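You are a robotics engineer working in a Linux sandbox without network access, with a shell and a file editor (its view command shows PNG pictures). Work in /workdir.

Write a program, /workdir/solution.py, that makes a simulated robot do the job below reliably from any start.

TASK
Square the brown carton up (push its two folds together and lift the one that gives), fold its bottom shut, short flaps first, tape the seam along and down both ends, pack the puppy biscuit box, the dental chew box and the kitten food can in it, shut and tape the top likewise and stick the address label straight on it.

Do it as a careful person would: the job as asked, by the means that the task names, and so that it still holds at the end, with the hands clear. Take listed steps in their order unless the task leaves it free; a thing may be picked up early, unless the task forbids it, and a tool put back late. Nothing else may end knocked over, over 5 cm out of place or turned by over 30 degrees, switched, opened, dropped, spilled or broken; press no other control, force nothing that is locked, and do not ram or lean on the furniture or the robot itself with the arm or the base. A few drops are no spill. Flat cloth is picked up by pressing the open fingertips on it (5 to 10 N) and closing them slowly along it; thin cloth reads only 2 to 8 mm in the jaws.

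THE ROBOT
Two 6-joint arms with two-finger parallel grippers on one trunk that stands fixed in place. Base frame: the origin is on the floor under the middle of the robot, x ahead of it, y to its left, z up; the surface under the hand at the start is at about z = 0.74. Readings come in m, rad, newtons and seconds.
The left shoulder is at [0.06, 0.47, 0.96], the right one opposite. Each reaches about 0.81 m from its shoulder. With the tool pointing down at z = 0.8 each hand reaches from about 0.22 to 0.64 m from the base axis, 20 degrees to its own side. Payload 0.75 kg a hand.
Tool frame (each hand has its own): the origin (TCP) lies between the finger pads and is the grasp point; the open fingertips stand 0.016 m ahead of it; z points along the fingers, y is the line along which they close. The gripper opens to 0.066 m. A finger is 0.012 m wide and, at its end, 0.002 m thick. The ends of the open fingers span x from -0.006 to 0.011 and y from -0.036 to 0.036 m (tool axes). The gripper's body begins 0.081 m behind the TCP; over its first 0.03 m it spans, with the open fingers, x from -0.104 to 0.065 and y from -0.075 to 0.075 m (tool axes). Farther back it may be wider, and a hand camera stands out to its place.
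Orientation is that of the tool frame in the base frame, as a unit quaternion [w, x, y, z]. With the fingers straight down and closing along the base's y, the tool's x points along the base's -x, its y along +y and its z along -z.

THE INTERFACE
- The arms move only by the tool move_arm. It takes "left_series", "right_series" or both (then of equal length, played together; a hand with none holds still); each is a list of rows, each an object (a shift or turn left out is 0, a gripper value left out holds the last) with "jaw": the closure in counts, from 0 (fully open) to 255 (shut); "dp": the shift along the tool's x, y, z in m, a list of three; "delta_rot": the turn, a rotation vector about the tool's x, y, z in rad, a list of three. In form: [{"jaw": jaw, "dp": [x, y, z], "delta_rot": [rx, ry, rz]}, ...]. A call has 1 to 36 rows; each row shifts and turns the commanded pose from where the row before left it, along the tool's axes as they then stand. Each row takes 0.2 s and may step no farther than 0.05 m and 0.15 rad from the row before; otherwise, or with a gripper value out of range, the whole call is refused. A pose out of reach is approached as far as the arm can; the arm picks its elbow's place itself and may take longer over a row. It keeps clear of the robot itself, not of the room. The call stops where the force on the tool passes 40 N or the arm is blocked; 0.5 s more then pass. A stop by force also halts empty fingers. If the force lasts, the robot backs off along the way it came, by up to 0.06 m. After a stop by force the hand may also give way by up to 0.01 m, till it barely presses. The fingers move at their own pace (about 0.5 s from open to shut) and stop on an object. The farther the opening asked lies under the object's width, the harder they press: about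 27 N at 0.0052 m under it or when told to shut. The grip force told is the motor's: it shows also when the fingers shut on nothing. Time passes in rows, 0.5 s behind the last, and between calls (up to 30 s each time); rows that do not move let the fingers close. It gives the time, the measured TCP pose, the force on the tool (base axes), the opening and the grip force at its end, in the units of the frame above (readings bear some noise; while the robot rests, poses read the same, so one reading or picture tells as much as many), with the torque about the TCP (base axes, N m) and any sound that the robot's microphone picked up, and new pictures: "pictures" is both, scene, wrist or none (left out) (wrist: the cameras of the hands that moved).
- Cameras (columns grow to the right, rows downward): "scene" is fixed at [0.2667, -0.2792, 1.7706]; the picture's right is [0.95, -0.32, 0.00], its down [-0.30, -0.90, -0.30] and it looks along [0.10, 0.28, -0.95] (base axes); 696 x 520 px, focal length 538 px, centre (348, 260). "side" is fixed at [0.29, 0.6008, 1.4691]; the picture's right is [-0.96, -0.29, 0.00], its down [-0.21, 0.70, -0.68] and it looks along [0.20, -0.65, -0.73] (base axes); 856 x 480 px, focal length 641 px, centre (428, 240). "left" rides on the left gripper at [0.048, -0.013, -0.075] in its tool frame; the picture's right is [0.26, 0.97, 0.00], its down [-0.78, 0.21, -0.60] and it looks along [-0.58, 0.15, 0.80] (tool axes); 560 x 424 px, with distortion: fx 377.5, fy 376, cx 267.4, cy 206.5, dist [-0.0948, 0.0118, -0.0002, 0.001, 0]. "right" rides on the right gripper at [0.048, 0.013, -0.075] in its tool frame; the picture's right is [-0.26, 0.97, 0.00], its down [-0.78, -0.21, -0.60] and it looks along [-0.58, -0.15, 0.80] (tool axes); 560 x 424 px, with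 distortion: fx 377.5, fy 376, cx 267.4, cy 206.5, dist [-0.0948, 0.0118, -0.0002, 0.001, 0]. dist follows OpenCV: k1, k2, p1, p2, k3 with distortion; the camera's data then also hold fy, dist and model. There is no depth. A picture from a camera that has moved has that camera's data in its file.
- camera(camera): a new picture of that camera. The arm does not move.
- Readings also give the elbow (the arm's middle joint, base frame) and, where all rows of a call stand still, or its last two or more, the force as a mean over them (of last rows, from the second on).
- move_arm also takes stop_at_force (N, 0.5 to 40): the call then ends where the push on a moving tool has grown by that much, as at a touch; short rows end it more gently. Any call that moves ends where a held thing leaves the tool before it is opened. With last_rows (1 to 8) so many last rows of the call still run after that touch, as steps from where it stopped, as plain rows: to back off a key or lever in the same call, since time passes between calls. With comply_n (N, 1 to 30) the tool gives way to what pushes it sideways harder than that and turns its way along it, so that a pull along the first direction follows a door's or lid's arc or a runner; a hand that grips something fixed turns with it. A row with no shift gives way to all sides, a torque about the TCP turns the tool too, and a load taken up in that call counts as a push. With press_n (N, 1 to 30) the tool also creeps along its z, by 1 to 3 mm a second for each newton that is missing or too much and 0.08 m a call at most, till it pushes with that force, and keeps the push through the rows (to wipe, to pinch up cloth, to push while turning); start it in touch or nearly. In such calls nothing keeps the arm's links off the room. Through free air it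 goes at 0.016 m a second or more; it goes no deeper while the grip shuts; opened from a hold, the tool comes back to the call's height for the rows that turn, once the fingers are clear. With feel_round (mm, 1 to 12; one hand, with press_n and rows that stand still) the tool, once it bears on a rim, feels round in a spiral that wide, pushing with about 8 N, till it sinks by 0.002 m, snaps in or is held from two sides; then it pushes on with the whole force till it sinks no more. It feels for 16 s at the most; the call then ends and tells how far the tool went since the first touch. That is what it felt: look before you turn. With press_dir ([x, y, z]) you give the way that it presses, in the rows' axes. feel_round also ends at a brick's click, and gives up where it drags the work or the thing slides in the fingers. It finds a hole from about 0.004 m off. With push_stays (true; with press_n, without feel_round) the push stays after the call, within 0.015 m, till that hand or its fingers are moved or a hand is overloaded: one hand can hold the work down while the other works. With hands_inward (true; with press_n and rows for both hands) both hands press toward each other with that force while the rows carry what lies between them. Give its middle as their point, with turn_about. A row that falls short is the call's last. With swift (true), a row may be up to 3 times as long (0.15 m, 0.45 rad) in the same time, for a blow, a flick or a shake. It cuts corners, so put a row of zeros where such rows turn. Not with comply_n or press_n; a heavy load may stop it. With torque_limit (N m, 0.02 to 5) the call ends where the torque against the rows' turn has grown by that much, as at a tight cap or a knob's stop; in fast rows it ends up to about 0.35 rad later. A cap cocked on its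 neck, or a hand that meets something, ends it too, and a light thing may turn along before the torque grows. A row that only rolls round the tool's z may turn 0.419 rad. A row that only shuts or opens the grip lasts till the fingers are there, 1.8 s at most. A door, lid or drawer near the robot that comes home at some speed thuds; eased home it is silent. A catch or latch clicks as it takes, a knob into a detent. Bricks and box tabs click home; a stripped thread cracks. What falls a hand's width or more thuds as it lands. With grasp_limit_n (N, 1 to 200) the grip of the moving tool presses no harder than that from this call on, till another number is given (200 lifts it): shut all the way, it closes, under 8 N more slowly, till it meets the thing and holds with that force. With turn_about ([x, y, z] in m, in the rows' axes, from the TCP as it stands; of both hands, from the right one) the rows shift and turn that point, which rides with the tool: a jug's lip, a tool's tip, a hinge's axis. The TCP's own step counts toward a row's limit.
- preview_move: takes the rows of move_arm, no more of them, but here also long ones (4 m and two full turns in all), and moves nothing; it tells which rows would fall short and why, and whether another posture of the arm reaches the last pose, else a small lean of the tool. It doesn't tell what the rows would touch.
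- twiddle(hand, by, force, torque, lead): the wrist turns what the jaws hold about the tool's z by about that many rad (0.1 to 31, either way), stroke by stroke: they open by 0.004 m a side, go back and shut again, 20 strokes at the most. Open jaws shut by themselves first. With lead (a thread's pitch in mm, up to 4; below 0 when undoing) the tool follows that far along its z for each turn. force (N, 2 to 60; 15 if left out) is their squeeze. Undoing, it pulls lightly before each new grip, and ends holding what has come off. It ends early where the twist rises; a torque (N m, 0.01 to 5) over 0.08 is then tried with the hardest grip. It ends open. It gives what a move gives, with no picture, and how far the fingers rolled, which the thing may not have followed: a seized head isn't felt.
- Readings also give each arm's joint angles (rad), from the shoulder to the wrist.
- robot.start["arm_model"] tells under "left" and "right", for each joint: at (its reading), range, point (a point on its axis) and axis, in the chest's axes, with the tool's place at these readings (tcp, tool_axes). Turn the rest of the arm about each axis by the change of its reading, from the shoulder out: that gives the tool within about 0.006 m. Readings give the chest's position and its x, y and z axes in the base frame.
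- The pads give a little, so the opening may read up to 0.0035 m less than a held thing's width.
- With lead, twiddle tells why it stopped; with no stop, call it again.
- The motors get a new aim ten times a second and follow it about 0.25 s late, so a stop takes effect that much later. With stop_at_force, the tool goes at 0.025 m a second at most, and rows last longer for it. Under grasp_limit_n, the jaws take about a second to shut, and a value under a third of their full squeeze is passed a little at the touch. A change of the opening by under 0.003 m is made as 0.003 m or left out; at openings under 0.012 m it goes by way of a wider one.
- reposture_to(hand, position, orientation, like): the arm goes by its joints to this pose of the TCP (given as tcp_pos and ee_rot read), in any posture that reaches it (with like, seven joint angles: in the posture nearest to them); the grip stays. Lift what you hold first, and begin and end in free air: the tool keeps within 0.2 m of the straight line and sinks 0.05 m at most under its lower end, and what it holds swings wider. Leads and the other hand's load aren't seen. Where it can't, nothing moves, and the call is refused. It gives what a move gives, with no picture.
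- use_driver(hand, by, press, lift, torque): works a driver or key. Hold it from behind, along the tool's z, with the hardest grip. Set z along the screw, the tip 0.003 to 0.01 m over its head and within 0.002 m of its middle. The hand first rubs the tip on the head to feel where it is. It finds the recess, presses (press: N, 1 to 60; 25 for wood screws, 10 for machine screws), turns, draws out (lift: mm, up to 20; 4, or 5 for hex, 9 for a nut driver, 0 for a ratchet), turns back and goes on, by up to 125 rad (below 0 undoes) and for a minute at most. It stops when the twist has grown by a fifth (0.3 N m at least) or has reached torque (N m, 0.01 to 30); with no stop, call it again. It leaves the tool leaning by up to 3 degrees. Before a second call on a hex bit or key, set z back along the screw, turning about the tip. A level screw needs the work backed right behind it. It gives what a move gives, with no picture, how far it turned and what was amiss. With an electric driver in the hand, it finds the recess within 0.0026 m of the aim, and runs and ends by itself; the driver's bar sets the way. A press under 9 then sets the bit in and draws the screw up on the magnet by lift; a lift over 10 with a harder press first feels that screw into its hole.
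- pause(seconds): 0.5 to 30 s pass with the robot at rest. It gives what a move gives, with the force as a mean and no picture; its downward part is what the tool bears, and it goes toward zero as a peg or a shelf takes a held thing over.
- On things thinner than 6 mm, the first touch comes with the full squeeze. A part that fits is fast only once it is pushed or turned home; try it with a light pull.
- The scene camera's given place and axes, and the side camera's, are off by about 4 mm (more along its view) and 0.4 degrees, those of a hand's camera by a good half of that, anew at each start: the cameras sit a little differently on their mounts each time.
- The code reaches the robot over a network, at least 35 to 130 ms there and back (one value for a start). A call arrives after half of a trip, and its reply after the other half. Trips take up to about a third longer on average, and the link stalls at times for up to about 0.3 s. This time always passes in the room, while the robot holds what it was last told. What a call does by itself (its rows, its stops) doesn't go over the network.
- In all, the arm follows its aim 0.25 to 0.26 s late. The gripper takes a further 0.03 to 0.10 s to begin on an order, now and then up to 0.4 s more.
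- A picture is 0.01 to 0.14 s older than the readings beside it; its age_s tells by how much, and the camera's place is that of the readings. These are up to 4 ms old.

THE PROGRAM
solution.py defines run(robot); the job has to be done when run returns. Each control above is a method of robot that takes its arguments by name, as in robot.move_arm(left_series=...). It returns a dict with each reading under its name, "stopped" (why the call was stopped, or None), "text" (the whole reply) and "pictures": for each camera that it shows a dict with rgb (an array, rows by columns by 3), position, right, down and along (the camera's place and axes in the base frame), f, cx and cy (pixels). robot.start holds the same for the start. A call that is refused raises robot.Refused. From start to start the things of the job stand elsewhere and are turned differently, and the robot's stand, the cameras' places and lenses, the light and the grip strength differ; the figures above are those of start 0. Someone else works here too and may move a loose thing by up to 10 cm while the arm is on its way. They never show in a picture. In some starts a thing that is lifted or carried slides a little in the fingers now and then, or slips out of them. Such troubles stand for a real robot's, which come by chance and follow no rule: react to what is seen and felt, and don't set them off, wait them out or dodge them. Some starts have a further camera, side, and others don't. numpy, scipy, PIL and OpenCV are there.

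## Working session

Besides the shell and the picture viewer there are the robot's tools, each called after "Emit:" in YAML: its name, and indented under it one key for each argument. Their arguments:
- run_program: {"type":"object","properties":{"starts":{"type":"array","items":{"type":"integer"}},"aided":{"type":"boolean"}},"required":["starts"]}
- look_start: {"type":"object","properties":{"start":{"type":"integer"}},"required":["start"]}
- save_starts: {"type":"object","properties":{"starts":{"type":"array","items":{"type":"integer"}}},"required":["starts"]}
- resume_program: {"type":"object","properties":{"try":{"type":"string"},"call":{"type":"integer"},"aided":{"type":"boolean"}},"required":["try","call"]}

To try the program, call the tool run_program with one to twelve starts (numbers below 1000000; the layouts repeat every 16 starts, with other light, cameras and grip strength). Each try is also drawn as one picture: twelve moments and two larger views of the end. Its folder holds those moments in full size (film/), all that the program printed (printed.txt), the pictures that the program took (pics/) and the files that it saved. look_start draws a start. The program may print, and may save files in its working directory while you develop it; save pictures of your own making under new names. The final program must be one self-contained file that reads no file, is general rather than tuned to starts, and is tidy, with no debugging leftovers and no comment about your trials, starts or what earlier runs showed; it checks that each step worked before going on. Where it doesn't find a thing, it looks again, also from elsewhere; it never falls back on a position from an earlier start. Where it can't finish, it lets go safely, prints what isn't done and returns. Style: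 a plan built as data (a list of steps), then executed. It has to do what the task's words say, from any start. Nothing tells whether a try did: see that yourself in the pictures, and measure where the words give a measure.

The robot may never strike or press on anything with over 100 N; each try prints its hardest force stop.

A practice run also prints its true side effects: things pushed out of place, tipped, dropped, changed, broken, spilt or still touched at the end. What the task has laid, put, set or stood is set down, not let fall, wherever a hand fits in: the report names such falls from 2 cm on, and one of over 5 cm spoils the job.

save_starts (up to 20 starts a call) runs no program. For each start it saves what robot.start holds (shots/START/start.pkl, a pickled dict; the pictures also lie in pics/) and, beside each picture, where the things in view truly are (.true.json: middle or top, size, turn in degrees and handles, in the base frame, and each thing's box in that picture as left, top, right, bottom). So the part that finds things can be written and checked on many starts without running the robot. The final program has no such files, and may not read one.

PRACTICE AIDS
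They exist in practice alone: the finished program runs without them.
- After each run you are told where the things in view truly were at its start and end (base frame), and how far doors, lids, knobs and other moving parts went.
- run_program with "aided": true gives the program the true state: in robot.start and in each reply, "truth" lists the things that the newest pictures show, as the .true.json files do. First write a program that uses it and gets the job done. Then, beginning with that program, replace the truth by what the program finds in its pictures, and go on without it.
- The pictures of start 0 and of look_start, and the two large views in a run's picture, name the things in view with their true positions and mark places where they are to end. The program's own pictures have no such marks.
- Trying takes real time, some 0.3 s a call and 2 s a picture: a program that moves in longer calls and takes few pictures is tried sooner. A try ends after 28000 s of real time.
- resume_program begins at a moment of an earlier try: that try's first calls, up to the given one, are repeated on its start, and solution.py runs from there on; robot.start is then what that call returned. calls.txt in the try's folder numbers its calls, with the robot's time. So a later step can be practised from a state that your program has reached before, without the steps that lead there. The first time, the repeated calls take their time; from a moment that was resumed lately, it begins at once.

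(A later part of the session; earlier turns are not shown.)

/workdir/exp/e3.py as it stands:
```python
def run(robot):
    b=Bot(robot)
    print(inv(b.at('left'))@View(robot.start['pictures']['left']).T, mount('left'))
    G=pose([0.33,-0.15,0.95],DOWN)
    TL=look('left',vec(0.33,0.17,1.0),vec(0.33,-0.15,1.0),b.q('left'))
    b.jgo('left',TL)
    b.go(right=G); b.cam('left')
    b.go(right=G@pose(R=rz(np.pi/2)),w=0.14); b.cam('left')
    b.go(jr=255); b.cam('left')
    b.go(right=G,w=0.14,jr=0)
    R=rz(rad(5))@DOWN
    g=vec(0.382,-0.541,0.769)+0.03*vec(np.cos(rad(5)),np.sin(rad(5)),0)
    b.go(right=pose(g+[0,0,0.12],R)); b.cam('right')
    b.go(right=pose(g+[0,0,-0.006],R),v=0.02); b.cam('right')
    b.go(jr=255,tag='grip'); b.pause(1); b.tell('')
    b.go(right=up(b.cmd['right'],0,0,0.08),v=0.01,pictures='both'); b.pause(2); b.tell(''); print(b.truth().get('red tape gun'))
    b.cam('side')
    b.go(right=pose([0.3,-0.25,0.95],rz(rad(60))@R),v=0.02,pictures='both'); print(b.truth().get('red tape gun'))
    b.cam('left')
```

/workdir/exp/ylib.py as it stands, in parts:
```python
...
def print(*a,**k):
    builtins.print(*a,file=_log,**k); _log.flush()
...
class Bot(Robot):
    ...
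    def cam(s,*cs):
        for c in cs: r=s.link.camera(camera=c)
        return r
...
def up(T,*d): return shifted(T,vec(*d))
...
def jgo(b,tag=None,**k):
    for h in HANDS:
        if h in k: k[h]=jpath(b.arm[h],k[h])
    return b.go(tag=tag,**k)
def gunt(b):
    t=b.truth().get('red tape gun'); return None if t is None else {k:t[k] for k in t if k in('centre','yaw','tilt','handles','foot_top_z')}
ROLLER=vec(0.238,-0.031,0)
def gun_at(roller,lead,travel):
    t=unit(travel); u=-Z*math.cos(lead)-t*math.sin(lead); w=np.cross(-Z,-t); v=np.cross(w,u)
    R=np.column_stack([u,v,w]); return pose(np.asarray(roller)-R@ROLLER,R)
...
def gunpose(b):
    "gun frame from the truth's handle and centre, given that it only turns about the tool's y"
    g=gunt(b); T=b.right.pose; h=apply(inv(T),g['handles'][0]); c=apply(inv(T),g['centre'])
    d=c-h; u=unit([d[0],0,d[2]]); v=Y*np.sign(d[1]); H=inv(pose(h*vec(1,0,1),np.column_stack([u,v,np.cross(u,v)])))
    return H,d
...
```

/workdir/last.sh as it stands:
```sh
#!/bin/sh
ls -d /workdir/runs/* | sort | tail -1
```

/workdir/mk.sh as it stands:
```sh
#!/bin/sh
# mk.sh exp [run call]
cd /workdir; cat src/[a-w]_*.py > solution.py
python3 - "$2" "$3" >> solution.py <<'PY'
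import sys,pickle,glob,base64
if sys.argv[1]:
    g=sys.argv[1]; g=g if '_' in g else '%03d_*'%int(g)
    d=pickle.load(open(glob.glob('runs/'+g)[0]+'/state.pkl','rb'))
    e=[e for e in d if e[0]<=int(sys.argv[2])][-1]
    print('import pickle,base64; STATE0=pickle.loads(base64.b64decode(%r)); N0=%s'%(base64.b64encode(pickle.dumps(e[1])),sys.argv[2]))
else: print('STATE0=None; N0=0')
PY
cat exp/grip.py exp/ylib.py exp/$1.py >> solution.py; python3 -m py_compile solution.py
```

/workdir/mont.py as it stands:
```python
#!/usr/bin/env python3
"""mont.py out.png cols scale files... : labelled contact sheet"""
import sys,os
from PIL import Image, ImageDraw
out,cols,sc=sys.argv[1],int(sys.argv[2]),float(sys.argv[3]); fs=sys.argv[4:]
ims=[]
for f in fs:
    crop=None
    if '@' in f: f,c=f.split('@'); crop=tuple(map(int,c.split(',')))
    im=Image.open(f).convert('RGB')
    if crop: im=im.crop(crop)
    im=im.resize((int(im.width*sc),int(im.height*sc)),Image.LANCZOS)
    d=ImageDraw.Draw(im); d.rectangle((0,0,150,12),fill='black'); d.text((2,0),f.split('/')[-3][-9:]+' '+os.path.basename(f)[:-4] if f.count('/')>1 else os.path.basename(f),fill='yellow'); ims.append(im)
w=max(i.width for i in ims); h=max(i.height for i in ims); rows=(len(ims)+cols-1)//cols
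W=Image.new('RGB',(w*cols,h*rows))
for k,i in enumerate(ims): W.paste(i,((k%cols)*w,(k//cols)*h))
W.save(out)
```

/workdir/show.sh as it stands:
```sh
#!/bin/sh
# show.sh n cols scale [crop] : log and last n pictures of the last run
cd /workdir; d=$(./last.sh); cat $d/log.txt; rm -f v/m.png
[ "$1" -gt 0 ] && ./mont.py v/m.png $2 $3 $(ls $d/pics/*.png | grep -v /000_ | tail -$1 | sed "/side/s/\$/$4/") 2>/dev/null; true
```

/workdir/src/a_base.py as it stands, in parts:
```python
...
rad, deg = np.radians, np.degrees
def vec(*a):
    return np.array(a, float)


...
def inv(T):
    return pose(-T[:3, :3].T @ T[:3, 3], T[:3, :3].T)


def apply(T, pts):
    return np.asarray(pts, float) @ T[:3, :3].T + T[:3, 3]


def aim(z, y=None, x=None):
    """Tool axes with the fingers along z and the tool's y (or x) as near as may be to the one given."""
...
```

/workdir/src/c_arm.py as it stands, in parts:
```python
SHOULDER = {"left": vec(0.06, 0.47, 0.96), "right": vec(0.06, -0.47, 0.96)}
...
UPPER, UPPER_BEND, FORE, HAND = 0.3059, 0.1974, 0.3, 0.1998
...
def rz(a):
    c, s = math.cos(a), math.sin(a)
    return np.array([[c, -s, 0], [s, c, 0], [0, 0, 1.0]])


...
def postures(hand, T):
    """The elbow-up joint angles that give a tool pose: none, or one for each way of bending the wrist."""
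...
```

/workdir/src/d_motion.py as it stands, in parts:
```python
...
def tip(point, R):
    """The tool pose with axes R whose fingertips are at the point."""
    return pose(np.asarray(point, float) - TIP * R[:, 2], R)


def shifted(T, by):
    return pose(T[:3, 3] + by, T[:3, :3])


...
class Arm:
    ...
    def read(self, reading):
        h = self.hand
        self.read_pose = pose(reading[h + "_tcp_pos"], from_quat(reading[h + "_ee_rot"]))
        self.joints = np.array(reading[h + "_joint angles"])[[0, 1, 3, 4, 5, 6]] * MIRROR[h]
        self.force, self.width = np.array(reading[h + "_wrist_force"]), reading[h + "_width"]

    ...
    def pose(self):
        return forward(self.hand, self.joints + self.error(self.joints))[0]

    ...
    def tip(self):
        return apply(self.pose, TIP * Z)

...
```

View /workdir/v/m.png

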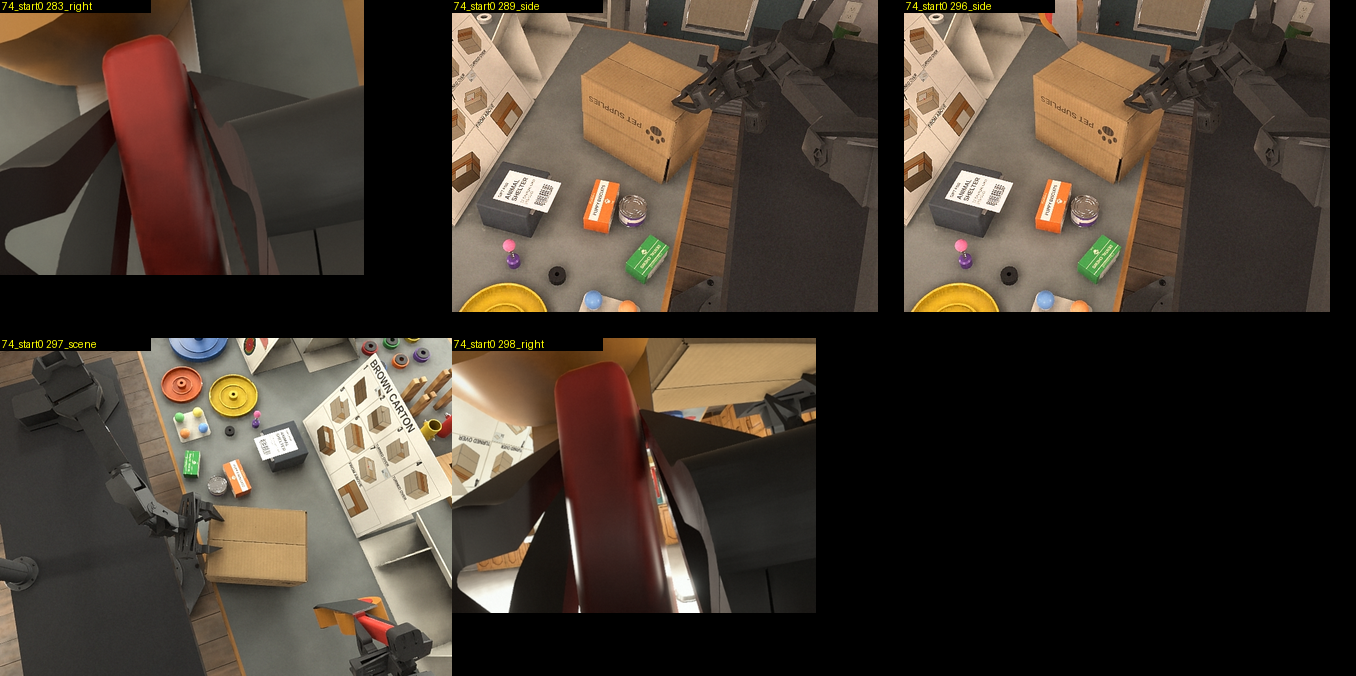

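```bash
cd /workdir; cat >> exp/ylib.py <<'EOF'
class Taper:
    def __init__(s,b,K,H):
        s.b,s.K,s.H=b,K,H; s.R=K[:3,:3]; s.off=np.zeros(3)
        b.right.touch=apply(inv(H),ROLLER); b.right.load=(0.45,apply(inv(H),[0.12,0.02,0]))
    def g(s,x,z,l): return gun_at(apply(s.K,vec(x,0,z)+s.off),rad(l),-s.R[:,0])@s.H
    def at(s): return apply(inv(s.K)@s.b.right.pose@inv(s.H),ROLLER)
    def true(s):
        gt=gunt(s.b)
        if not gt: return ''
        h=apply(inv(s.K),gt['handles'][0]); c=apply(inv(s.K),gt['centre']); d=c-h; G=inv(s.K)@s.b.right.pose@inv(s.H)
        e=G[:3,:3].T@d
        return f"slip w{deg(math.atan2(e[1],e[0]))-10.0:.1f} v{deg(math.atan2(e[2],e[0])):.1f}"
    def go(s,x,z,l,f=0,n=90,speed=0.004,learn=True,log=True):
        b=s.b; N=vec(math.cos(rad(n)),0,math.sin(rad(n)))
        b.go(right=s.g(x,z,l),push={'right':-f*s.R@N},speed=speed,turn=0.04)
        p=s.at(); e=p-vec(x,0,z)
        if learn:
            s.off[1]=np.clip(s.off[1]-0.7*e[1],-0.015,0.015)
            if f and n%90==0: k=0 if n!=90 else 2; s.off[k]=np.clip(e[k],-0.015,0.015)
        if log: print(f"[{b.link.n}] x{x:.3f} z{z:.3f} l{l:.0f} f{f} e{np.round(1000*e)} off{np.round(1000*s.off)} F{(s.R.T@b.right.force).round(0)} {s.true()}")
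EOF
cat > exp/e58.py <<'EOF'
def main(b):
    K=b.mem['K']; H,d=gunpose(b); print(H,d); b.mem['H']=H; t=Taper(b,K,H)
    jgo(b,right=t.g(0.18,0.135,-6),speed=0.012,turn=0.06)
    t.go(0.145,0.135,-6); t.go(0.1365,0.135,-6,5,0); t.go(0.1365,0.135,-6,5,0)
    for z in (0.145,0.155,0.165,0.175,0.183): t.go(0.1365,z,-6,5,0)
    b.cam('side')
    for a in (25,50,70):
        c,s=math.cos(rad(a)),math.sin(rad(a)); t.go(0.124+0.0125*c,0.189+0.0125*s,-6+a*0.25,5,a)
    for i,x in enumerate((0.12,0.11,0.10,0.08,0.06,0.04,0.02,0.0,-0.02)):
        t.go(x,0.2015,min(22,15+4*i),8)
    b.cam('side','scene'); b.mem['off']=t.off
EOF
./mk.sh e58 74 233; tail -4 runs/074_start0/calls.txt
```

```text
234 586.6 s move_arm
235 586.8 s camera
236 586.9 s camera
237 587.0 s camera
```

Emit:
resume_program:
  try: "runs/074_start0"
  call: 234
  aided: true

```text
start 0: the program ran to its end; ended at 625 s after 24 calls; force stops 0; side effects: wj carton back bottom is still touched; wj carton front bottom is still touched; wj gun is still touched; picture: runs/075_start0/film.png
truly, at the start (base frame, m): brown carton middle [0.46, -0.113, 0.742], turned -90.0 degrees; puppy biscuit box middle [0.445, 0.137, 0.759], turned -86.0 degrees; brown carton inside top [0.415, -0.113, 0.828], turned -90.0 degrees; dental chew box middle [0.316, 0.192, 0.756], turned 68.0 degrees; kitten food can middle [0.369, 0.095, 0.759], turned -88.0 degrees; address label middle [0.575, 0.147, 0.815], turned -90.0 degrees; brown carton left bottom flap middle [0.37, -0.077, 0.749], turned to 0.0 degrees (shut 90.0, open 0.0); brown carton front bottom flap middle [0.366, -0.113, 0.742], turned to 0.0 degrees (shut 90.0, open 0.0); brown carton left wall middle [0.46, -0.077, 0.749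], turned to 2.0 degrees (shut 90.0, open 0.0); orange ball middle [0.327, 0.301, 0.762], turned -90.0 degrees; brown carton back bottom flap middle [0.366, -0.282, 0.752], turned to 0.0 degrees (shut 90.0, open 0.0); blue ball middle [0.389, 0.301, 0.762], turned -90.0 degrees; brown carton back wall middle [0.46, -0.282, 0.752], turned to 178.0 degrees (shut 90.0, open 0.0); brown carton left top flap middle [0.55, -0.077, 0.749], turned to 0.0 degrees (shut 90.0, open 0.0); brown carton front top flap middle [0.554, -0.113, 0.742], turned to 0.0 degrees (shut 90.0, open 0.0); thumb nut middle [0.47, 0.27, 0.747], turned -90.0 degrees
truly, at the end (base frame, m): brown carton middle [0.365, -0.218, 0.876], turned -22.0 degrees; puppy biscuit box middle [0.434, 0.099, 0.759], turned -87.0 degrees; brown carton inside top [0.398, -0.138, 0.921], turned -22.0 degrees; dental chew box middle [0.316, 0.192, 0.756], turned 68.0 degrees; kitten food can middle [0.369, 0.095, 0.759], turned -88.0 degrees; address label middle [0.575, 0.147, 0.815], turned -90.0 degrees; brown carton left bottom flap middle [0.326, -0.108, 0.923], turned to 90.0 degrees (shut 90.0, open 0.0); brown carton left wall middle [0.286, -0.091, 0.876], turned to 89.9 degrees (shut 90.0, open 0.0); red tape gun middle [0.362, -0.121, 1.091], turned -25.0 degrees; brown carton back bottom flap middle [0.415, -0.098, 0.927], turned to 90.3 degrees (shut 90.0, open 0.0); brown carton front bottom flap middle [0.382, -0.178, 0.927], turned to 90.3 degrees (shut 90.0, open 0.0); brown carton back wall middle [0.432, -0.058, 0.876], turned to 90.1 degrees (shut 90.0, open 0.0); brown carton left top flap middle [0.286, -0.091, 0.786], turned to -0.0 degrees (shut 90.0, open 0.0); brown carton right bottom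 flap middle [0.471, -0.168, 0.923], turned to 90.0 degrees (shut 90.0, open 0.0); brown carton back top flap middle [0.432, -0.057, 0.783], turned to -1.5 degrees (shut 90.0, open 0.0); brown carton front top flap middle [0.366, -0.216, 0.783], turned to 2.7 degrees (shut 90.0, open 0.0)
truly, parts that move: brown carton left bottom flap turns from 90 (shut) to 0 (open) degrees: 0 at the start, 0 to 90 on the way, 90 at the end; brown carton front bottom flap turns from 90 (shut) to 0 (open) degrees: 0 at the start, 0 to 90.3 on the way, 90.3 at the end; brown carton left wall turns from 90 (shut) to 0 (open) degrees: 2 at the start, 2 to 89.9 on the way, 89.9 at the end; brown carton back bottom flap turns from 90 (shut) to 0 (open) degrees: 0 at the start, 0 to 90.3 on the way, 90.3 at the end; brown carton back wall turns from 90 (shut) to 0 (open) degrees: 178 at the start, 90.1 to 178 on the way, 90.1 at the end; brown carton left top flap turns from 90 (shut) to 0 (open) degrees: 0 at the start, 0 to 0 on the way, -0 at the end; brown carton front top flap turns from 90 (shut) to 0 (open) degrees: 0 at the start, 0 to 2.9 on the way, 2.7 at the end; brown carton right bottom flap turns from 90 (shut) to 0 (open) degrees: 90 at the start, 90 to 90 on the way, 90 at the end
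```

```bash
cd /workdir; ./show.sh 3 3 0.7 @200,0,856,480
```

```text
[[ 0.653  0.     0.757  0.049]
 [-0.    -1.    -0.     0.   ]
 [ 0.757  0.    -0.653 -0.013]
 [ 0.     0.     0.     1.   ]] [ 0.061 -0.016  0.071]
[235] x0.145 z0.135 l-6 f0 e[ 1. -1.  8.] off[0. 1. 0.] F[ 7.  5. -2.] slip w0.3 v0.3
   TXT 236 heard: rip
[236] x0.137 z0.135 l-6 f5 e[-4.  2.  9.] off[-4. -1.  0.] F[10.  5. -3.] slip w1.6 v0.1
[237] x0.137 z0.135 l-6 f5 e[-6. -0.  7.] off[-6. -1.  0.] F[10.  5. -2.] slip w2.5 v0.1
   TXT 238 heard: rip
[238] x0.137 z0.145 l-6 f5 e[-9.  2.  9.] off[-9. -2.  0.] F[ 4.  0. -6.] slip w3.4 v0.0
[239] x0.137 z0.155 l-6 f5 e[-11.  -1.   8.] off[-11.  -1.   0.] F[ 5.  0. -6.] slip w3.8 v0.4
   TXT 240 heard: rip
[240] x0.137 z0.165 l-6 f5 e[-13.  -2.   6.] off[-13.   0.   0.] F[ 5. -0. -7.] slip w4.9 v-0.2
[241] x0.137 z0.175 l-6 f5 e[-14.   0.   2.] off[-14.   0.   0.] F[-1. -4. -8.] slip w4.7 v0.0
[242] x0.137 z0.183 l-6 f5 e[-14.  -0.   2.] off[-14.   0.   0.] F[-1. -4. -8.] slip w4.8 v-0.0
   TXT 244 heard: rip
[244] x0.135 z0.194 l0 f5 e[-36.   7.   6.] off[-14.  -5.   0.] F[ 6.  5. -0.] slip w-0.0 v0.3
[245] x0.132 z0.199 l6 f5 e[-31.  -1.   2.] off[-14.  -4.   0.] F[ 4.  4. -0.] slip w-0.5 v0.4
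[246] x0.128 z0.201 l12 f5 e[-25.  -4.  -1.] off[-14.  -1.   0.] F[3. 4. 0.] slip w0.1 v0.9
[247] x0.120 z0.202 l15 f8 e[-17.  -5.  -1.] off[-14.   2.  -1.] F[3. 3. 2.] slip w-0.5 v0.8
   TXT 248 heard: rip
[248] x0.110 z0.202 l19 f8 e[-14.  -4.  -1.] off[-14.   5.  -1.] F[3. 2. 4.] slip w0.1 v0.3
[249] x0.100 z0.202 l22 f8 e[-13.  -0.   1.] off[-14.   5.   1.] F[3. 3. 2.] slip w-0.4 v0.9
   TXT 250 heard: rip
[250] x0.080 z0.202 l22 f8 e[-14.   0.  -0.] off[-14.   5.  -0.] F[2. 3. 2.] slip w-0.2 v0.8
   TXT 251 heard: rip
[251] x0.060 z0.202 l22 f8 e[-14.  -1.  -0.] off[-14.   6.  -0.] F[3. 3. 2.] slip w0.0 v0.0
   TXT 252 heard: rip
[252] x0.040 z0.202 l22 f8 e[-11.   0.  -0.] off[-14.   6.  -0.] F[3. 2. 3.] slip w0.2 v0.7
   TXT 253 heard: rip
[253] x0.020 z0.202 l22 f8 e[-13.   2.  -0.] off[-14.   5.  -0.] F[2. 4. 2.] slip w0.1 v0.3
   TXT 254 heard: rip
[254] x0.000 z0.202 l22 f8 e[-14.  -1.  -1.] off[-14.   6.  -1.] F[2. 4. 3.] slip w-0.4 v0.7
   TXT 255 heard: rip
[255] x-0.020 z0.202 l22 f8 e[-13.   0.  -0.] off[-14.   5.  -0.] F[2. 2. 2.] slip w-0.3 v0.8
```

View /workdir/v/m.png

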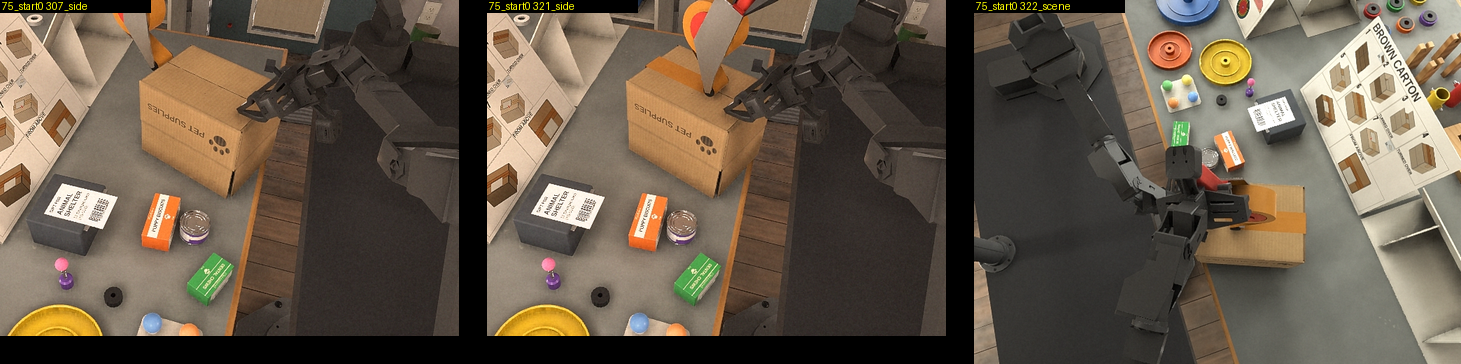

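```bash
cd /workdir; cat > exp/e59.py <<'EOF'
BLADE=vec(0.227,-0.0046,0)
def main(b):
    K=b.mem['K']; H=b.mem['H']; t=Taper(b,K,H); t.off=b.mem['off'].copy()
    b.go('left off',left=up(b.left.goal,0,0,0.03),push={'left':0*Z},speed=0.008)
    def side(z): return K@tip([0.02,0.062,z],aim(-Y-Z,x=Z))
    b.go(left=shifted(b.left.goal,K[:3,:3]@vec(-0.04,0.12,0.02)),jaws={'left':0})
    b.go(left=side(0.22)); b.go(left=side(0.191),speed=0.008); b.go('left on',left=side(0.191),push={'left':-20*Z})
    t.off[0]=-0.0; 
    for x,l in ((-0.05,22),(-0.07,26),(-0.09,32),(-0.105,40),(-0.118,48)): t.go(x,0.2015,l,8)
    b.cam('side')
    for a in (110,135,160):
        c,s=math.cos(rad(a)),math.sin(rad(a)); t.go(-0.124+0.0125*c,0.189+0.0125*s,48+(a-90)*0.3,5,a)
    for z in (0.185,0.175,0.165,0.155,0.145,0.135,0.125): t.go(-0.1365,z,72,5,180)
    b.cam('side','scene'); b.mem['off']=t.off
    for l,z in ((60,0.125),(50,0.125),(42,0.125),(35,0.124),(28,0.122),(20,0.12),(20,0.11),(20,0.10)):
        G=gun_at([0,0,0],rad(l),-X); x=min(-0.1365,-0.124-apply(G,BLADE)[0])
        t.go(x,z,l,4,180,learn=False)
        if l in (42,28): b.cam('side')
    b.cam('side'); t.go(-0.19,0.12,20,learn=False); b.cam('side','scene')
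EOF
./mk.sh e59 75 255; tail -4 runs/075_start0/calls.txt
```

```text
255 623.0 s move_arm
256 624.8 s move_arm
257 624.9 s camera
258 625.0 s camera
```

Emit:
resume_program:
  try: "runs/075_start0"
  call: 256
  aided: true

```text
start 0: the program crashed; ended at 625 s after 0 calls; force stops 0; side effects: wj carton back bottom is still touched; wj carton front bottom is still touched; wj gun is still touched; picture: runs/076_start0/film.png
truly, at the start (base frame, m): brown carton middle [0.46, -0.113, 0.742], turned -90.0 degrees; puppy biscuit box middle [0.445, 0.137, 0.759], turned -86.0 degrees; brown carton inside top [0.415, -0.113, 0.828], turned -90.0 degrees; dental chew box middle [0.316, 0.192, 0.756], turned 68.0 degrees; kitten food can middle [0.369, 0.095, 0.759], turned -88.0 degrees; address label middle [0.575, 0.147, 0.815], turned -90.0 degrees; brown carton left bottom flap middle [0.37, -0.077, 0.749], turned to 0.0 degrees (shut 90.0, open 0.0); brown carton front bottom flap middle [0.366, -0.113, 0.742], turned to 0.0 degrees (shut 90.0, open 0.0); brown carton left wall middle [0.46, -0.077, 0.749], turned to 2.0 degrees (shut 90.0, open 0.0); orange ball middle [0.327, 0.301, 0.762], turned -90.0 degrees; brown carton back bottom flap middle [0.366, -0.282, 0.752], turned to 0.0 degrees (shut 90.0, open 0.0); blue ball middle [0.389, 0.301, 0.762], turned -90.0 degrees; brown carton back wall middle [0.46, -0.282, 0.752], turned to 178.0 degrees (shut 90.0, open 0.0); brown carton left top flap middle [0.55, -0.077, 0.749], turned to 0.0 degrees (shut 90.0, open 0.0); brown carton front top flap middle [0.554, -0.113, 0.742], turned to 0.0 degrees (shut 90.0, open 0.0); thumb nut middle [0.47, 0.27, 0.747], turned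 -90.0 degrees
truly, at the end (base frame, m): brown carton middle [0.365, -0.218, 0.876], turned -22.0 degrees; puppy biscuit box middle [0.434, 0.099, 0.759], turned -87.0 degrees; brown carton inside top [0.398, -0.138, 0.921], turned -22.0 degrees; dental chew box middle [0.316, 0.192, 0.756], turned 68.0 degrees; kitten food can middle [0.369, 0.095, 0.759], turned -88.0 degrees; address label middle [0.575, 0.147, 0.815], turned -90.0 degrees; brown carton left bottom flap middle [0.326, -0.108, 0.923], turned to 90.0 degrees (shut 90.0, open 0.0); brown carton left wall middle [0.286, -0.091, 0.876], turned to 89.9 degrees (shut 90.0, open 0.0); red tape gun middle [0.362, -0.121, 1.091], turned -25.0 degrees; brown carton back bottom flap middle [0.415, -0.098, 0.927], turned to 90.3 degrees (shut 90.0, open 0.0); brown carton front bottom flap middle [0.382, -0.178, 0.927], turned to 90.3 degrees (shut 90.0, open 0.0); brown carton back wall middle [0.432, -0.058, 0.876], turned to 90.1 degrees (shut 90.0, open 0.0); brown carton left top flap middle [0.286, -0.091, 0.786], turned to -0.0 degrees (shut 90.0, open 0.0); brown carton right bottom flap middle [0.471, -0.168, 0.923], turned to 90.0 degrees (shut 90.0, open 0.0); brown carton back top flap middle [0.432, -0.057, 0.783], turned to -1.5 degrees (shut 90.0, open 0.0); brown carton front top flap middle [0.366, -0.216, 0.783], turned to 2.7 degrees (shut 90.0, open 0.0)
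truly, parts that move: brown carton left bottom flap turns from 90 (shut) to 0 (open) degrees: 0 at the start, 0 to 90 on the way, 90 at the end; brown carton front bottom flap turns from 90 (shut) to 0 (open) degrees: 0 at the start, 0 to 90.3 on the way, 90.3 at the end; brown carton left wall turns from 90 (shut) to 0 (open) degrees: 2 at the start, 2 to 89.9 on the way, 89.9 at the end; brown carton back bottom flap turns from 90 (shut) to 0 (open) degrees: 0 at the start, 0 to 90.3 on the way, 90.3 at the end; brown carton back wall turns from 90 (shut) to 0 (open) degrees: 178 at the start, 90.1 to 178 on the way, 90.1 at the end; brown carton left top flap turns from 90 (shut) to 0 (open) degrees: 0 at the start, 0 to 0 on the way, -0 at the end; brown carton front top flap turns from 90 (shut) to 0 (open) degrees: 0 at the start, 0 to 2.8 on the way, 2.7 at the end; brown carton right bottom flap turns from 90 (shut) to 0 (open) degrees: 90 at the start, 90 to 90 on the way, 90 at the end
Traceback (most recent call last):
  File "solution.py", line 434, in run
    try: main(Bot(robot))
         ~~~~^^^^^^^^^^^^
  File "solution.py", line 566, in main
    K=b.mem['K']; H=b.mem['H']; t=Taper(b,K,H); t.off=b.mem['off'].copy()
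                                                      ~~~~~^^^^^^^
KeyError: 'off'
```

```bash
cd /workdir; d=$(./last.sh); cat $d/log.txt | grep -v "^      [lr] tip"; ./mont.py v/m.png 3 1.5 $(ls $d/pics/*side.png | tail -6 | sed 's/$/@420,0,730,240/')
```

```text
ls: cannot access '/workdir/runs/076_start0/pics/*side.png': No such file or directory
Traceback (most recent call last):
  File "/workdir/./mont.py", line 14, in <module>
    w=max(i.width for i in ims); h=max(i.height for i in ims); rows=(len(ims)+cols-1)//cols
ValueError: max() iterable argument is empty
```

View /workdir/v/m.png

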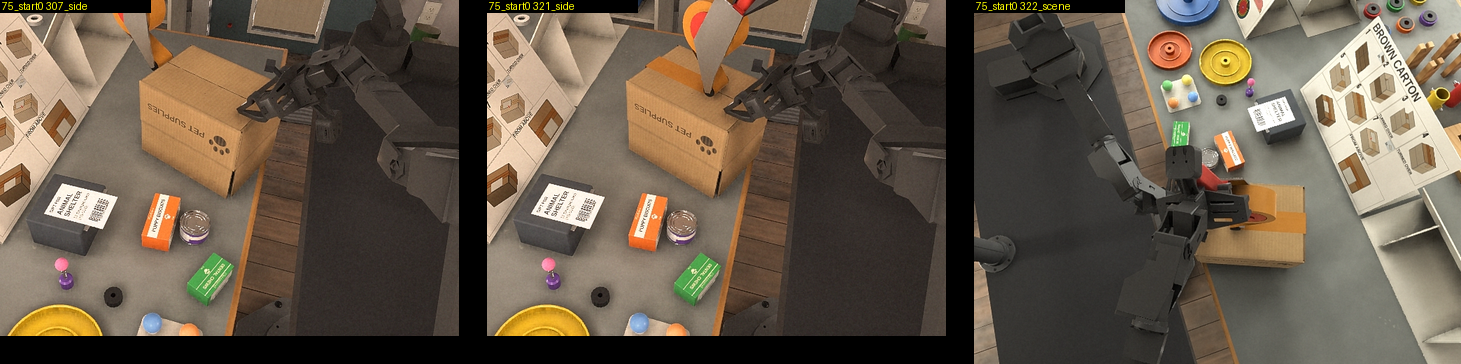

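```bash
cd /workdir; sed -i "s/t.off=b.mem\['off'\].copy()/t.off=vec(0,0.005,0)/" exp/e59.py; ./mk.sh e59 75 255
```

```text
(no output)
```

Emit:
resume_program:
  try: "runs/075_start0"
  call: 256
  aided: true

```text
start 0: the program ran to its end; ended at 628 s after 2 calls; force stops 0; side effects: wj gun is still touched; picture: runs/077_start0/film.png
truly, at the start (base frame, m): brown carton middle [0.46, -0.113, 0.742], turned -90.0 degrees; puppy biscuit box middle [0.445, 0.137, 0.759], turned -86.0 degrees; brown carton inside top [0.415, -0.113, 0.828], turned -90.0 degrees; dental chew box middle [0.316, 0.192, 0.756], turned 68.0 degrees; kitten food can middle [0.369, 0.095, 0.759], turned -88.0 degrees; address label middle [0.575, 0.147, 0.815], turned -90.0 degrees; brown carton left bottom flap middle [0.37, -0.077, 0.749], turned to 0.0 degrees (shut 90.0, open 0.0); brown carton front bottom flap middle [0.366, -0.113, 0.742], turned to 0.0 degrees (shut 90.0, open 0.0); brown carton left wall middle [0.46, -0.077, 0.749], turned to 2.0 degrees (shut 90.0, open 0.0); orange ball middle [0.327, 0.301, 0.762], turned -90.0 degrees; brown carton back bottom flap middle [0.366, -0.282, 0.752], turned to 0.0 degrees (shut 90.0, open 0.0); blue ball middle [0.389, 0.301, 0.762], turned -90.0 degrees; brown carton back wall middle [0.46, -0.282, 0.752], turned to 178.0 degrees (shut 90.0, open 0.0); brown carton left top flap middle [0.55, -0.077, 0.749], turned to 0.0 degrees (shut 90.0, open 0.0); brown carton front top flap middle [0.554, -0.113, 0.742], turned to 0.0 degrees (shut 90.0, open 0.0); thumb nut middle [0.47, 0.27, 0.747], turned -90.0 degrees
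truly, at the end (base frame, m): brown carton middle [0.366, -0.216, 0.876], turned -22.0 degrees; puppy biscuit box middle [0.434, 0.099, 0.759], turned -87.0 degrees; brown carton inside top [0.399, -0.136, 0.921], turned -22.0 degrees; dental chew box middle [0.316, 0.192, 0.756], turned 68.0 degrees; kitten food can middle [0.369, 0.095, 0.759], turned -88.0 degrees; address label middle [0.575, 0.147, 0.815], turned -90.0 degrees; red tape gun middle [0.361, -0.12, 1.091], turned -25.0 degrees; brown carton left bottom flap middle [0.327, -0.106, 0.923], turned to 90.0 degrees (shut 90.0, open 0.0); brown carton left wall middle [0.287, -0.089, 0.876], turned to 89.9 degrees (shut 90.0, open 0.0); brown carton back bottom flap middle [0.416, -0.096, 0.927], turned to 90.3 degrees (shut 90.0, open 0.0); brown carton back wall middle [0.433, -0.056, 0.876], turned to 90.1 degrees (shut 90.0, open 0.0); brown carton front bottom flap middle [0.383, -0.176, 0.927], turned to 90.3 degrees (shut 90.0, open 0.0); brown carton left top flap middle [0.287, -0.089, 0.787], turned to -0.0 degrees (shut 90.0, open 0.0); brown carton right bottom flap middle [0.472, -0.166, 0.923], turned to 90.0 degrees (shut 90.0, open 0.0); brown carton back top flap middle [0.433, -0.056, 0.783], turned to -0.3 degrees (shut 90.0, open 0.0); brown carton right wall middle [0.512, -0.183, 0.876], turned to 89.9 degrees (shut 90.0, open 0.0)
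truly, parts that move: brown carton left bottom flap turns from 90 (shut) to 0 (open) degrees: 0 at the start, 0 to 90 on the way, 90 at the end; brown carton front bottom flap turns from 90 (shut) to 0 (open) degrees: 0 at the start, 0 to 90.3 on the way, 90.3 at the end; brown carton left wall turns from 90 (shut) to 0 (open) degrees: 2 at the start, 2 to 89.9 on the way, 89.9 at the end; brown carton back bottom flap turns from 90 (shut) to 0 (open) degrees: 0 at the start, 0 to 90.3 on the way, 90.3 at the end; brown carton back wall turns from 90 (shut) to 0 (open) degrees: 178 at the start, 90.1 to 178 on the way, 90.1 at the end; brown carton left top flap turns from 90 (shut) to 0 (open) degrees: 0 at the start, 0 to 0 on the way, -0 at the end; brown carton front top flap turns from 90 (shut) to 0 (open) degrees: 0 at the start, 0 to 2.7 on the way, 1.4 at the end; brown carton right bottom flap turns from 90 (shut) to 0 (open) degrees: 90 at the start, 90 to 90 on the way, 90 at the end
```

```bash
cd /workdir; d=$(./last.sh); cat $d/log.txt | grep -v "^      [lr] tip"; rm v/m.png; ./mont.py v/m.png 3 1.5 $(ls $d/pics/*side.png | tail -6 | sed 's/$/@420,0,730,240/')
```

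```text
[256] left off t=626.4 C[0.366, -0.216, 0.876] yaw-22.0 tilt90 bbf=90.3 bw=90.1 fbf=90.3 lbf=90.0 lw=89.9 rbf=90.0 
FAIL the left arm cannot reach [ 0.366 -0.008  0.985]ls: cannot access '/workdir/runs/077_start0/pics/*side.png': No such file or directory
Traceback (most recent call last):
  File "/workdir/./mont.py", line 14, in <module>
    w=max(i.width for i in ims); h=max(i.height for i in ims); rows=(len(ims)+cols-1)//cols
ValueError: max() iterable argument is empty
```

View /workdir/v/m.png

```text
The path /workdir/v/m.png does not exist. Please provide a valid path.
```

```bash
cd /workdir; cat > /tmp/r4.py <<'EOF'
exec(open('/workdir/exp/off.py').read())
K=pose([0.399,-0.138,0.74],rz(rad(-23)))
def sh(n,T): print(n,[q.round(2) for q in postures('left',T)][:1], np.linalg.norm(T[:3,3]-HAND*T[:3,2]-SHOULDER['left']).round(3))
for s in (1,-1):
  sh('hold',K@tip([-0.09,0,0.192],aim(X-Z,x=s*Z)))
  sh('hold+',K@tip([-0.11,0.06,0.23],aim(X-Z,x=s*Z)))
  for az in (-30,-45,-60,-90):
    for x in (-0.06,0.0):
      d=rz(rad(az))@X; sh(f'side {az} {x}',K@tip([x,0.062,0.191],aim(d-Z,x=s*Z)))
EOF
python3 /tmp/r4.py
```

```text
hold [array([-1.35,  0.68,  1.13,  0.77,  0.97,  1.86])] 0.541
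hold+ [array([-1.31,  0.43,  1.43,  0.79,  0.9 ,  1.85])] 0.494
side -30 -0.06 [array([-1.08,  0.45,  1.53,  0.29,  0.39,  2.76])] 0.476
side -30 0.0 [array([-1.01,  0.61,  1.26,  0.12,  0.49,  2.98])] 0.523
side -45 -0.06 [array([-0.99,  0.45,  1.53, -0.35,  0.41, -2.68])] 0.477
side -45 0.0 [array([-0.93,  0.62,  1.24, -0.36,  0.54, -2.65])] 0.526
side -60 -0.06 [array([-0.91,  0.5 ,  1.45, -0.7 ,  0.6 , -2.14])] 0.49
side -60 0.0 [array([-0.86,  0.68,  1.13, -0.62,  0.74, -2.21])] 0.542
side -90 -0.06 [array([-0.81,  0.71,  1.08, -0.8 ,  1.13, -1.71])] 0.548
side -90 0.0 [array([-0.77,  1.06,  0.42, -0.74,  1.38, -1.9 ])] 0.602
hold [array([-1.35,  0.68,  1.13,  0.77,  0.97, -1.28])] 0.541
hold+ [array([-1.31,  0.43,  1.43,  0.79,  0.9 , -1.29])] 0.494
side -30 -0.06 [array([-1.08,  0.45,  1.53,  0.29,  0.39, -0.38])] 0.476
side -30 0.0 [array([-1.01,  0.61,  1.26,  0.12,  0.49, -0.17])] 0.523
side -45 -0.06 [array([-0.99,  0.45,  1.53, -0.35,  0.41,  0.46])] 0.477
side -45 0.0 [array([-0.93,  0.62,  1.24, -0.36,  0.54,  0.49])] 0.526
side -60 -0.06 [array([-0.91,  0.5 ,  1.45, -0.7 ,  0.6 ,  1.  ])] 0.49
side -60 0.0 [array([-0.86,  0.68,  1.13, -0.62,  0.74,  0.93])] 0.542
side -90 -0.06 [array([-0.81,  0.71,  1.08, -0.8 ,  1.13,  1.44])] 0.548
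side -90 0.0 [array([-0.77,  1.06,  0.42, -0.74,  1.38,  1.24])] 0.602
```

```bash
cd /workdir; python3 - <<'EOF'
s=open('exp/e59.py').read()
a=s.index("    def side"); e=s.index("    t.off[0]")
s=s[:a]+"""    def side(z,o=0): return K@tip([-0.03-o,0.066+o,z],aim(rz(rad(-55))@X-Z,x=-Z))
    b.go(left=shifted(b.left.goal,K[:3,:3]@vec(-0.06,0.0,0.02)),jaws={'left':0}); b.go(left=shifted(b.left.goal,K[:3,:3]@vec(0,0.10,0.04)))
    jgo(b,left=side(0.27,0.05)); b.go(left=side(0.22)); b.go(left=side(0.191),speed=0.008); b.go('left on',left=side(0.191),push={'left':-20*Z})
"""+s[e:]
open('exp/e59.py','w').write(s)
EOF
./mk.sh e59 75 255
```

```text
(no output)
```

Emit:
resume_program:
  try: "runs/075_start0"
  call: 256
  aided: true

```text
start 0: the program ran to its end; ended at 692 s after 40 calls; force stops 0; side effects: wj carton back bottom is still touched; wj gun is still touched; picture: runs/078_start0/film.png
truly, at the start (base frame, m): brown carton middle [0.46, -0.113, 0.742], turned -90.0 degrees; puppy biscuit box middle [0.445, 0.137, 0.759], turned -86.0 degrees; brown carton inside top [0.415, -0.113, 0.828], turned -90.0 degrees; dental chew box middle [0.316, 0.192, 0.756], turned 68.0 degrees; kitten food can middle [0.369, 0.095, 0.759], turned -88.0 degrees; address label middle [0.575, 0.147, 0.815], turned -90.0 degrees; brown carton left bottom flap middle [0.37, -0.077, 0.749], turned to 0.0 degrees (shut 90.0, open 0.0); brown carton front bottom flap middle [0.366, -0.113, 0.742], turned to 0.0 degrees (shut 90.0, open 0.0); brown carton left wall middle [0.46, -0.077, 0.749], turned to 2.0 degrees (shut 90.0, open 0.0); orange ball middle [0.327, 0.301, 0.762], turned -90.0 degrees; brown carton back bottom flap middle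 [0.366, -0.282, 0.752], turned to 0.0 degrees (shut 90.0, open 0.0); blue ball middle [0.389, 0.301, 0.762], turned -90.0 degrees; brown carton back wall middle [0.46, -0.282, 0.752], turned to 178.0 degrees (shut 90.0, open 0.0); brown carton left top flap middle [0.55, -0.077, 0.749], turned to 0.0 degrees (shut 90.0, open 0.0); brown carton front top flap middle [0.554, -0.113, 0.742], turned to 0.0 degrees (shut 90.0, open 0.0); thumb nut middle [0.47, 0.27, 0.747], turned -90.0 degrees
truly, at the end (base frame, m): brown carton middle [0.367, -0.215, 0.876], turned -22.0 degrees; puppy biscuit box middle [0.434, 0.099, 0.759], turned -87.0 degrees; brown carton inside top [0.4, -0.134, 0.921], turned -22.0 degrees; dental chew box middle [0.316, 0.192, 0.756], turned 68.0 degrees; kitten food can middle [0.369, 0.095, 0.759], turned -88.0 degrees; address label middle [0.575, 0.147, 0.815], turned -90.0 degrees; brown carton back bottom flap middle [0.417, -0.094, 0.927], turned to 90.3 degrees (shut 90.0, open 0.0); red tape gun middle [0.227, -0.061, 1.006], turned -23.0 degrees; brown carton left bottom flap middle [0.328, -0.104, 0.923], turned to 90.0 degrees (shut 90.0, open 0.0); brown carton back wall middle [0.434, -0.054, 0.876], turned to 90.1 degrees (shut 90.0, open 0.0); brown carton front bottom flap middle [0.384, -0.175, 0.927], turned to 90.2 degrees (shut 90.0, open 0.0); brown carton left wall middle [0.288, -0.088, 0.876], turned to 89.9 degrees (shut 90.0, open 0.0); brown carton right bottom flap middle [0.473, -0.164, 0.923], turned to 90.0 degrees (shut 90.0, open 0.0); brown carton back top flap middle [0.433, -0.055, 0.783], turned to 1.1 degrees (shut 90.0, open 0.0); brown carton right wall middle [0.513, -0.181, 0.876], turned to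 89.9 degrees (shut 90.0, open 0.0); brown carton left top flap middle [0.288, -0.088, 0.787], turned to -0.0 degrees (shut 90.0, open 0.0)
truly, parts that move: brown carton left bottom flap turns from 90 (shut) to 0 (open) degrees: 0 at the start, 0 to 90 on the way, 90 at the end; brown carton front bottom flap turns from 90 (shut) to 0 (open) degrees: 0 at the start, 0 to 90.3 on the way, 90.2 at the end; brown carton left wall turns from 90 (shut) to 0 (open) degrees: 2 at the start, 2 to 89.9 on the way, 89.9 at the end; brown carton back bottom flap turns from 90 (shut) to 0 (open) degrees: 0 at the start, 0 to 90.3 on the way, 90.3 at the end; brown carton back wall turns from 90 (shut) to 0 (open) degrees: 178 at the start, 90.1 to 178 on the way, 90.1 at the end; brown carton left top flap turns from 90 (shut) to 0 (open) degrees: 0 at the start, 0 to 0 on the way, -0 at the end; brown carton front top flap turns from 90 (shut) to 0 (open) degrees: 0 at the start, 0 to 2.7 on the way, 0.4 at the end; brown carton right bottom flap turns from 90 (shut) to 0 (open) degrees: 90 at the start, 90 to 90 on the way, 90 at the end
```

```bash
cd /workdir; d=$(./last.sh); cat $d/log.txt | grep -v "^      [lr] tip"; rm -f v/m.png; ./mont.py v/m.png 3 1.5 $(ls $d/pics/*side.png | tail -6 | sed 's/$/@420,0,730,240/')
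```

```text
[256] left off t=626.4 C[0.366, -0.216, 0.876] yaw-22.0 tilt90 bbf=90.3 bw=90.1 fbf=90.3 lbf=90.0 lw=89.9 rbf=90.0 
[263] left on t=644.3 C[0.366, -0.216, 0.876] yaw-22.0 tilt90 bbf=90.3 bw=90.1 fbf=90.2 lbf=90.0 lw=89.9 rbf=90.0 rw=89.9 
   TXT 264 heard: rip
[264] x-0.050 z0.202 l22 f8 e[ 0. -1. -1.] off[-0.  6. -1.] F[1. 4. 1.] slip w0.2 v0.3
   TXT 265 heard: rip
[265] x-0.070 z0.202 l26 f8 e[ 3.  1. -0.] off[-0.  5. -0.] F[2. 1. 3.] slip w-0.2 v0.0
   TXT 266 heard: rip
[266] x-0.090 z0.202 l32 f8 e[ 5.  2. -3.] off[-0.  4. -3.] F[1. 0. 4.] slip w1.2 v0.0
[267] x-0.105 z0.202 l40 f8 e[ 5.  1. -3.] off[-0.  3. -3.] F[ 1. -0.  5.] slip w2.2 v0.0
   TXT 268 heard: rip
[268] x-0.118 z0.202 l48 f8 e[ 4. -1. -6.] off[-0.  4. -6.] F[ 2. -2.  2.] slip w2.8 v0.3
[270] x-0.128 z0.201 l54 f5 e[-1.  2. -8.] off[-0.  3. -6.] F[ 1. -3. -2.] slip w0.8 v0.0
[271] x-0.133 z0.198 l62 f5 e[  1.  -2. -12.] off[-0.  4. -6.] F[-2.  1. -4.] slip w-0.5 v0.2
[272] x-0.136 z0.193 l69 f5 e[ 4.  1. -8.] off[-0.  3. -6.] F[-1. -2. -5.] slip w-1.0 v0.1
[273] x-0.137 z0.185 l72 f5 e[ 4.  1. -3.] off[ 4.  3. -6.] F[-5.  1. -2.] slip w-1.1 v0.0
   TXT 274 heard: rip
[274] x-0.137 z0.175 l72 f5 e[ 6.  1. -2.] off[ 6.  2. -6.] F[-6.  1. -3.] slip w-2.0 v0.2
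[275] x-0.137 z0.165 l72 f5 e[ 7.  1. -2.] off[ 7.  2. -6.] F[-6. -0. -2.] slip w-2.3 v0.7
   TXT 276 heard: rip
[276] x-0.137 z0.155 l72 f5 e[ 7. -0. -2.] off[ 7.  2. -6.] F[-6.  0. -1.] slip w-2.8 v0.6
[277] x-0.137 z0.145 l72 f5 e[ 7. -0. -3.] off[ 7.  2. -6.] F[-6. -1. -2.] slip w-2.7 v0.1
[278] x-0.137 z0.135 l72 f5 e[ 7. -0. -2.] off[ 7.  2. -6.] F[-6. -0. -2.] slip w-2.8 v0.6
[279] x-0.137 z0.125 l72 f5 e[ 8.  0. -2.] off[ 8.  2. -6.] F[-6.  0. -2.] slip w-2.8 v-0.3
[282] x-0.137 z0.125 l60 f4 e[12.  1.  0.] off[ 8.  2. -6.] F[-6.  3. -5.] slip w-3.6 v-0.1
[283] x-0.137 z0.125 l50 f4 e[14. -2. -0.] off[ 8.  2. -6.] F[-4.  3. -6.] slip w-3.6 v0.4
[284] x-0.137 z0.125 l42 f4 e[12.  3.  4.] off[ 8.  2. -6.] F[-5.  3. -4.] slip w-4.0 v0.8
[286] x-0.139 z0.124 l35 f4 e[7. 5. 6.] off[ 8.  2. -6.] F[-6.  3. -2.] slip w-3.7 v1.0
[287] x-0.142 z0.122 l28 f4 e[4. 6. 8.] off[ 8.  2. -6.] F[-7.  0. -0.] slip w-3.8 v1.5
[289] x-0.145 z0.120 l20 f4 e[ 1. 13. 15.] off[ 8.  2. -6.] F[-7. -0.  0.] slip w-3.5 v2.6
[290] x-0.145 z0.110 l20 f4 e[-4. 20. 17.] off[ 8.  2. -6.] F[-10.  -1.  12.] slip w-5.4 v3.8
[291] x-0.145 z0.100 l20 f4 e[-8. 25. 23.] off[ 8.  2. -6.] F[-13.   0.  16.] slip w-5.6 v4.8
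[293] x-0.190 z0.120 l20 f0 e[ 7.  3. -3.] off[ 8.  2. -6.] F[ 1. -4. -4.] slip w-4.1 v0.0
```

View /workdir/v/m.png

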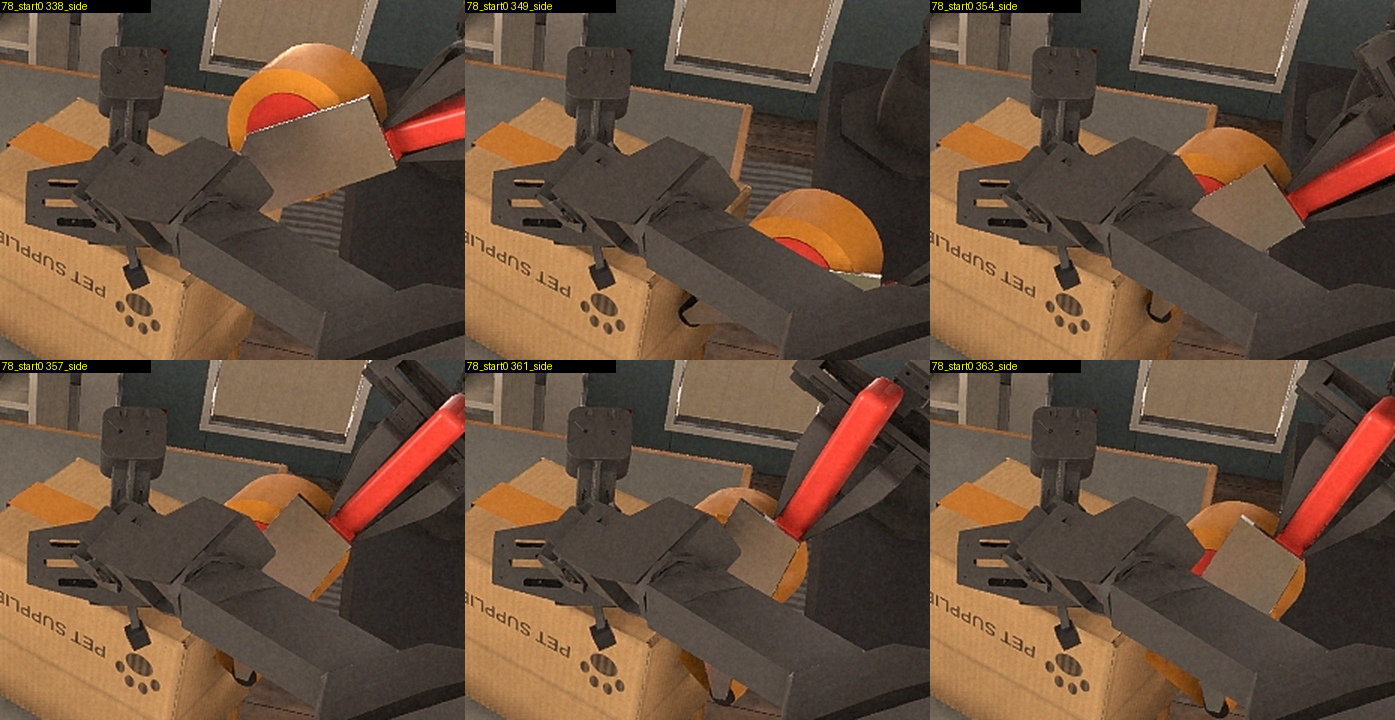

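```bash
cd /workdir; ls runs/00[2-9]*/pics runs/01[0-9]*/pics 2>/dev/null | grep -c png; grep -n "0.382" exp/e3.py; ls runs/003_start0/pics runs/004_start0/pics runs/005_start0/pics | tr '\n' ' '; ./mont.py v/m.png 3 2.6 shots/1/pics/000_scene.png@520,340,696,480 shots/6/pics/000_scene.png@520,380,696,520 shots/9/pics/000_scene.png@450,380,626,520 shots/3/pics/000_scene.png@50,180,226,320 shots/10/pics/000_scene.png@450,110,626,250 shots/4/pics/000_scene.png@500,130,676,270
```

```text
146
12:    g=vec(0.382,-0.541,0.769)+0.03*vec(np.cos(rad(5)),np.sin(rad(5)),0)
runs/003_start0/pics: 000_left.json 000_left.png 000_right.json 000_right.png 000_scene.json 000_scene.png 000_side.json 000_side.png 001_left.json 001_left.png 001_right.json 001_right.png 001_scene.json 001_scene.png 008_left.json 008_left.png 008_right.json 008_right.png 008_scene.json 008_scene.png 016_left.json 016_left.png 016_right.json 016_right.png 016_scene.json 016_scene.png 017_side.json 017_side.png  runs/004_start0/pics: 000_left.json 000_left.png 000_right.json 000_right.png 000_scene.json 000_scene.png 000_side.json 000_side.png 004_left.json 004_left.png 006_left.json 006_left.png 008_left.json 008_left.png 012_right.json 012_right.png 015_right.json 015_right.png 018_right.json 018_right.png 018_scene.json 018_scene.png 020_side.json 020_side.png 021_right.json 021_right.png 021_scene.json 021_scene.png 022_left.json 022_left.png  runs/005_start0/pics: 000_left.json 000_left.png 000_right.json 000_right.png 000_scene.json 000_scene.png 000_side.json 000_side.png 012_scene.json 012_scene.png 014_scene.json 014_scene.png 016_scene.json 016_scene.png 017_scene.json 017_scene.png 018_side.json 018_side.png 019_scene.json 019_scene.png 023_side.json 023_side.png 
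```

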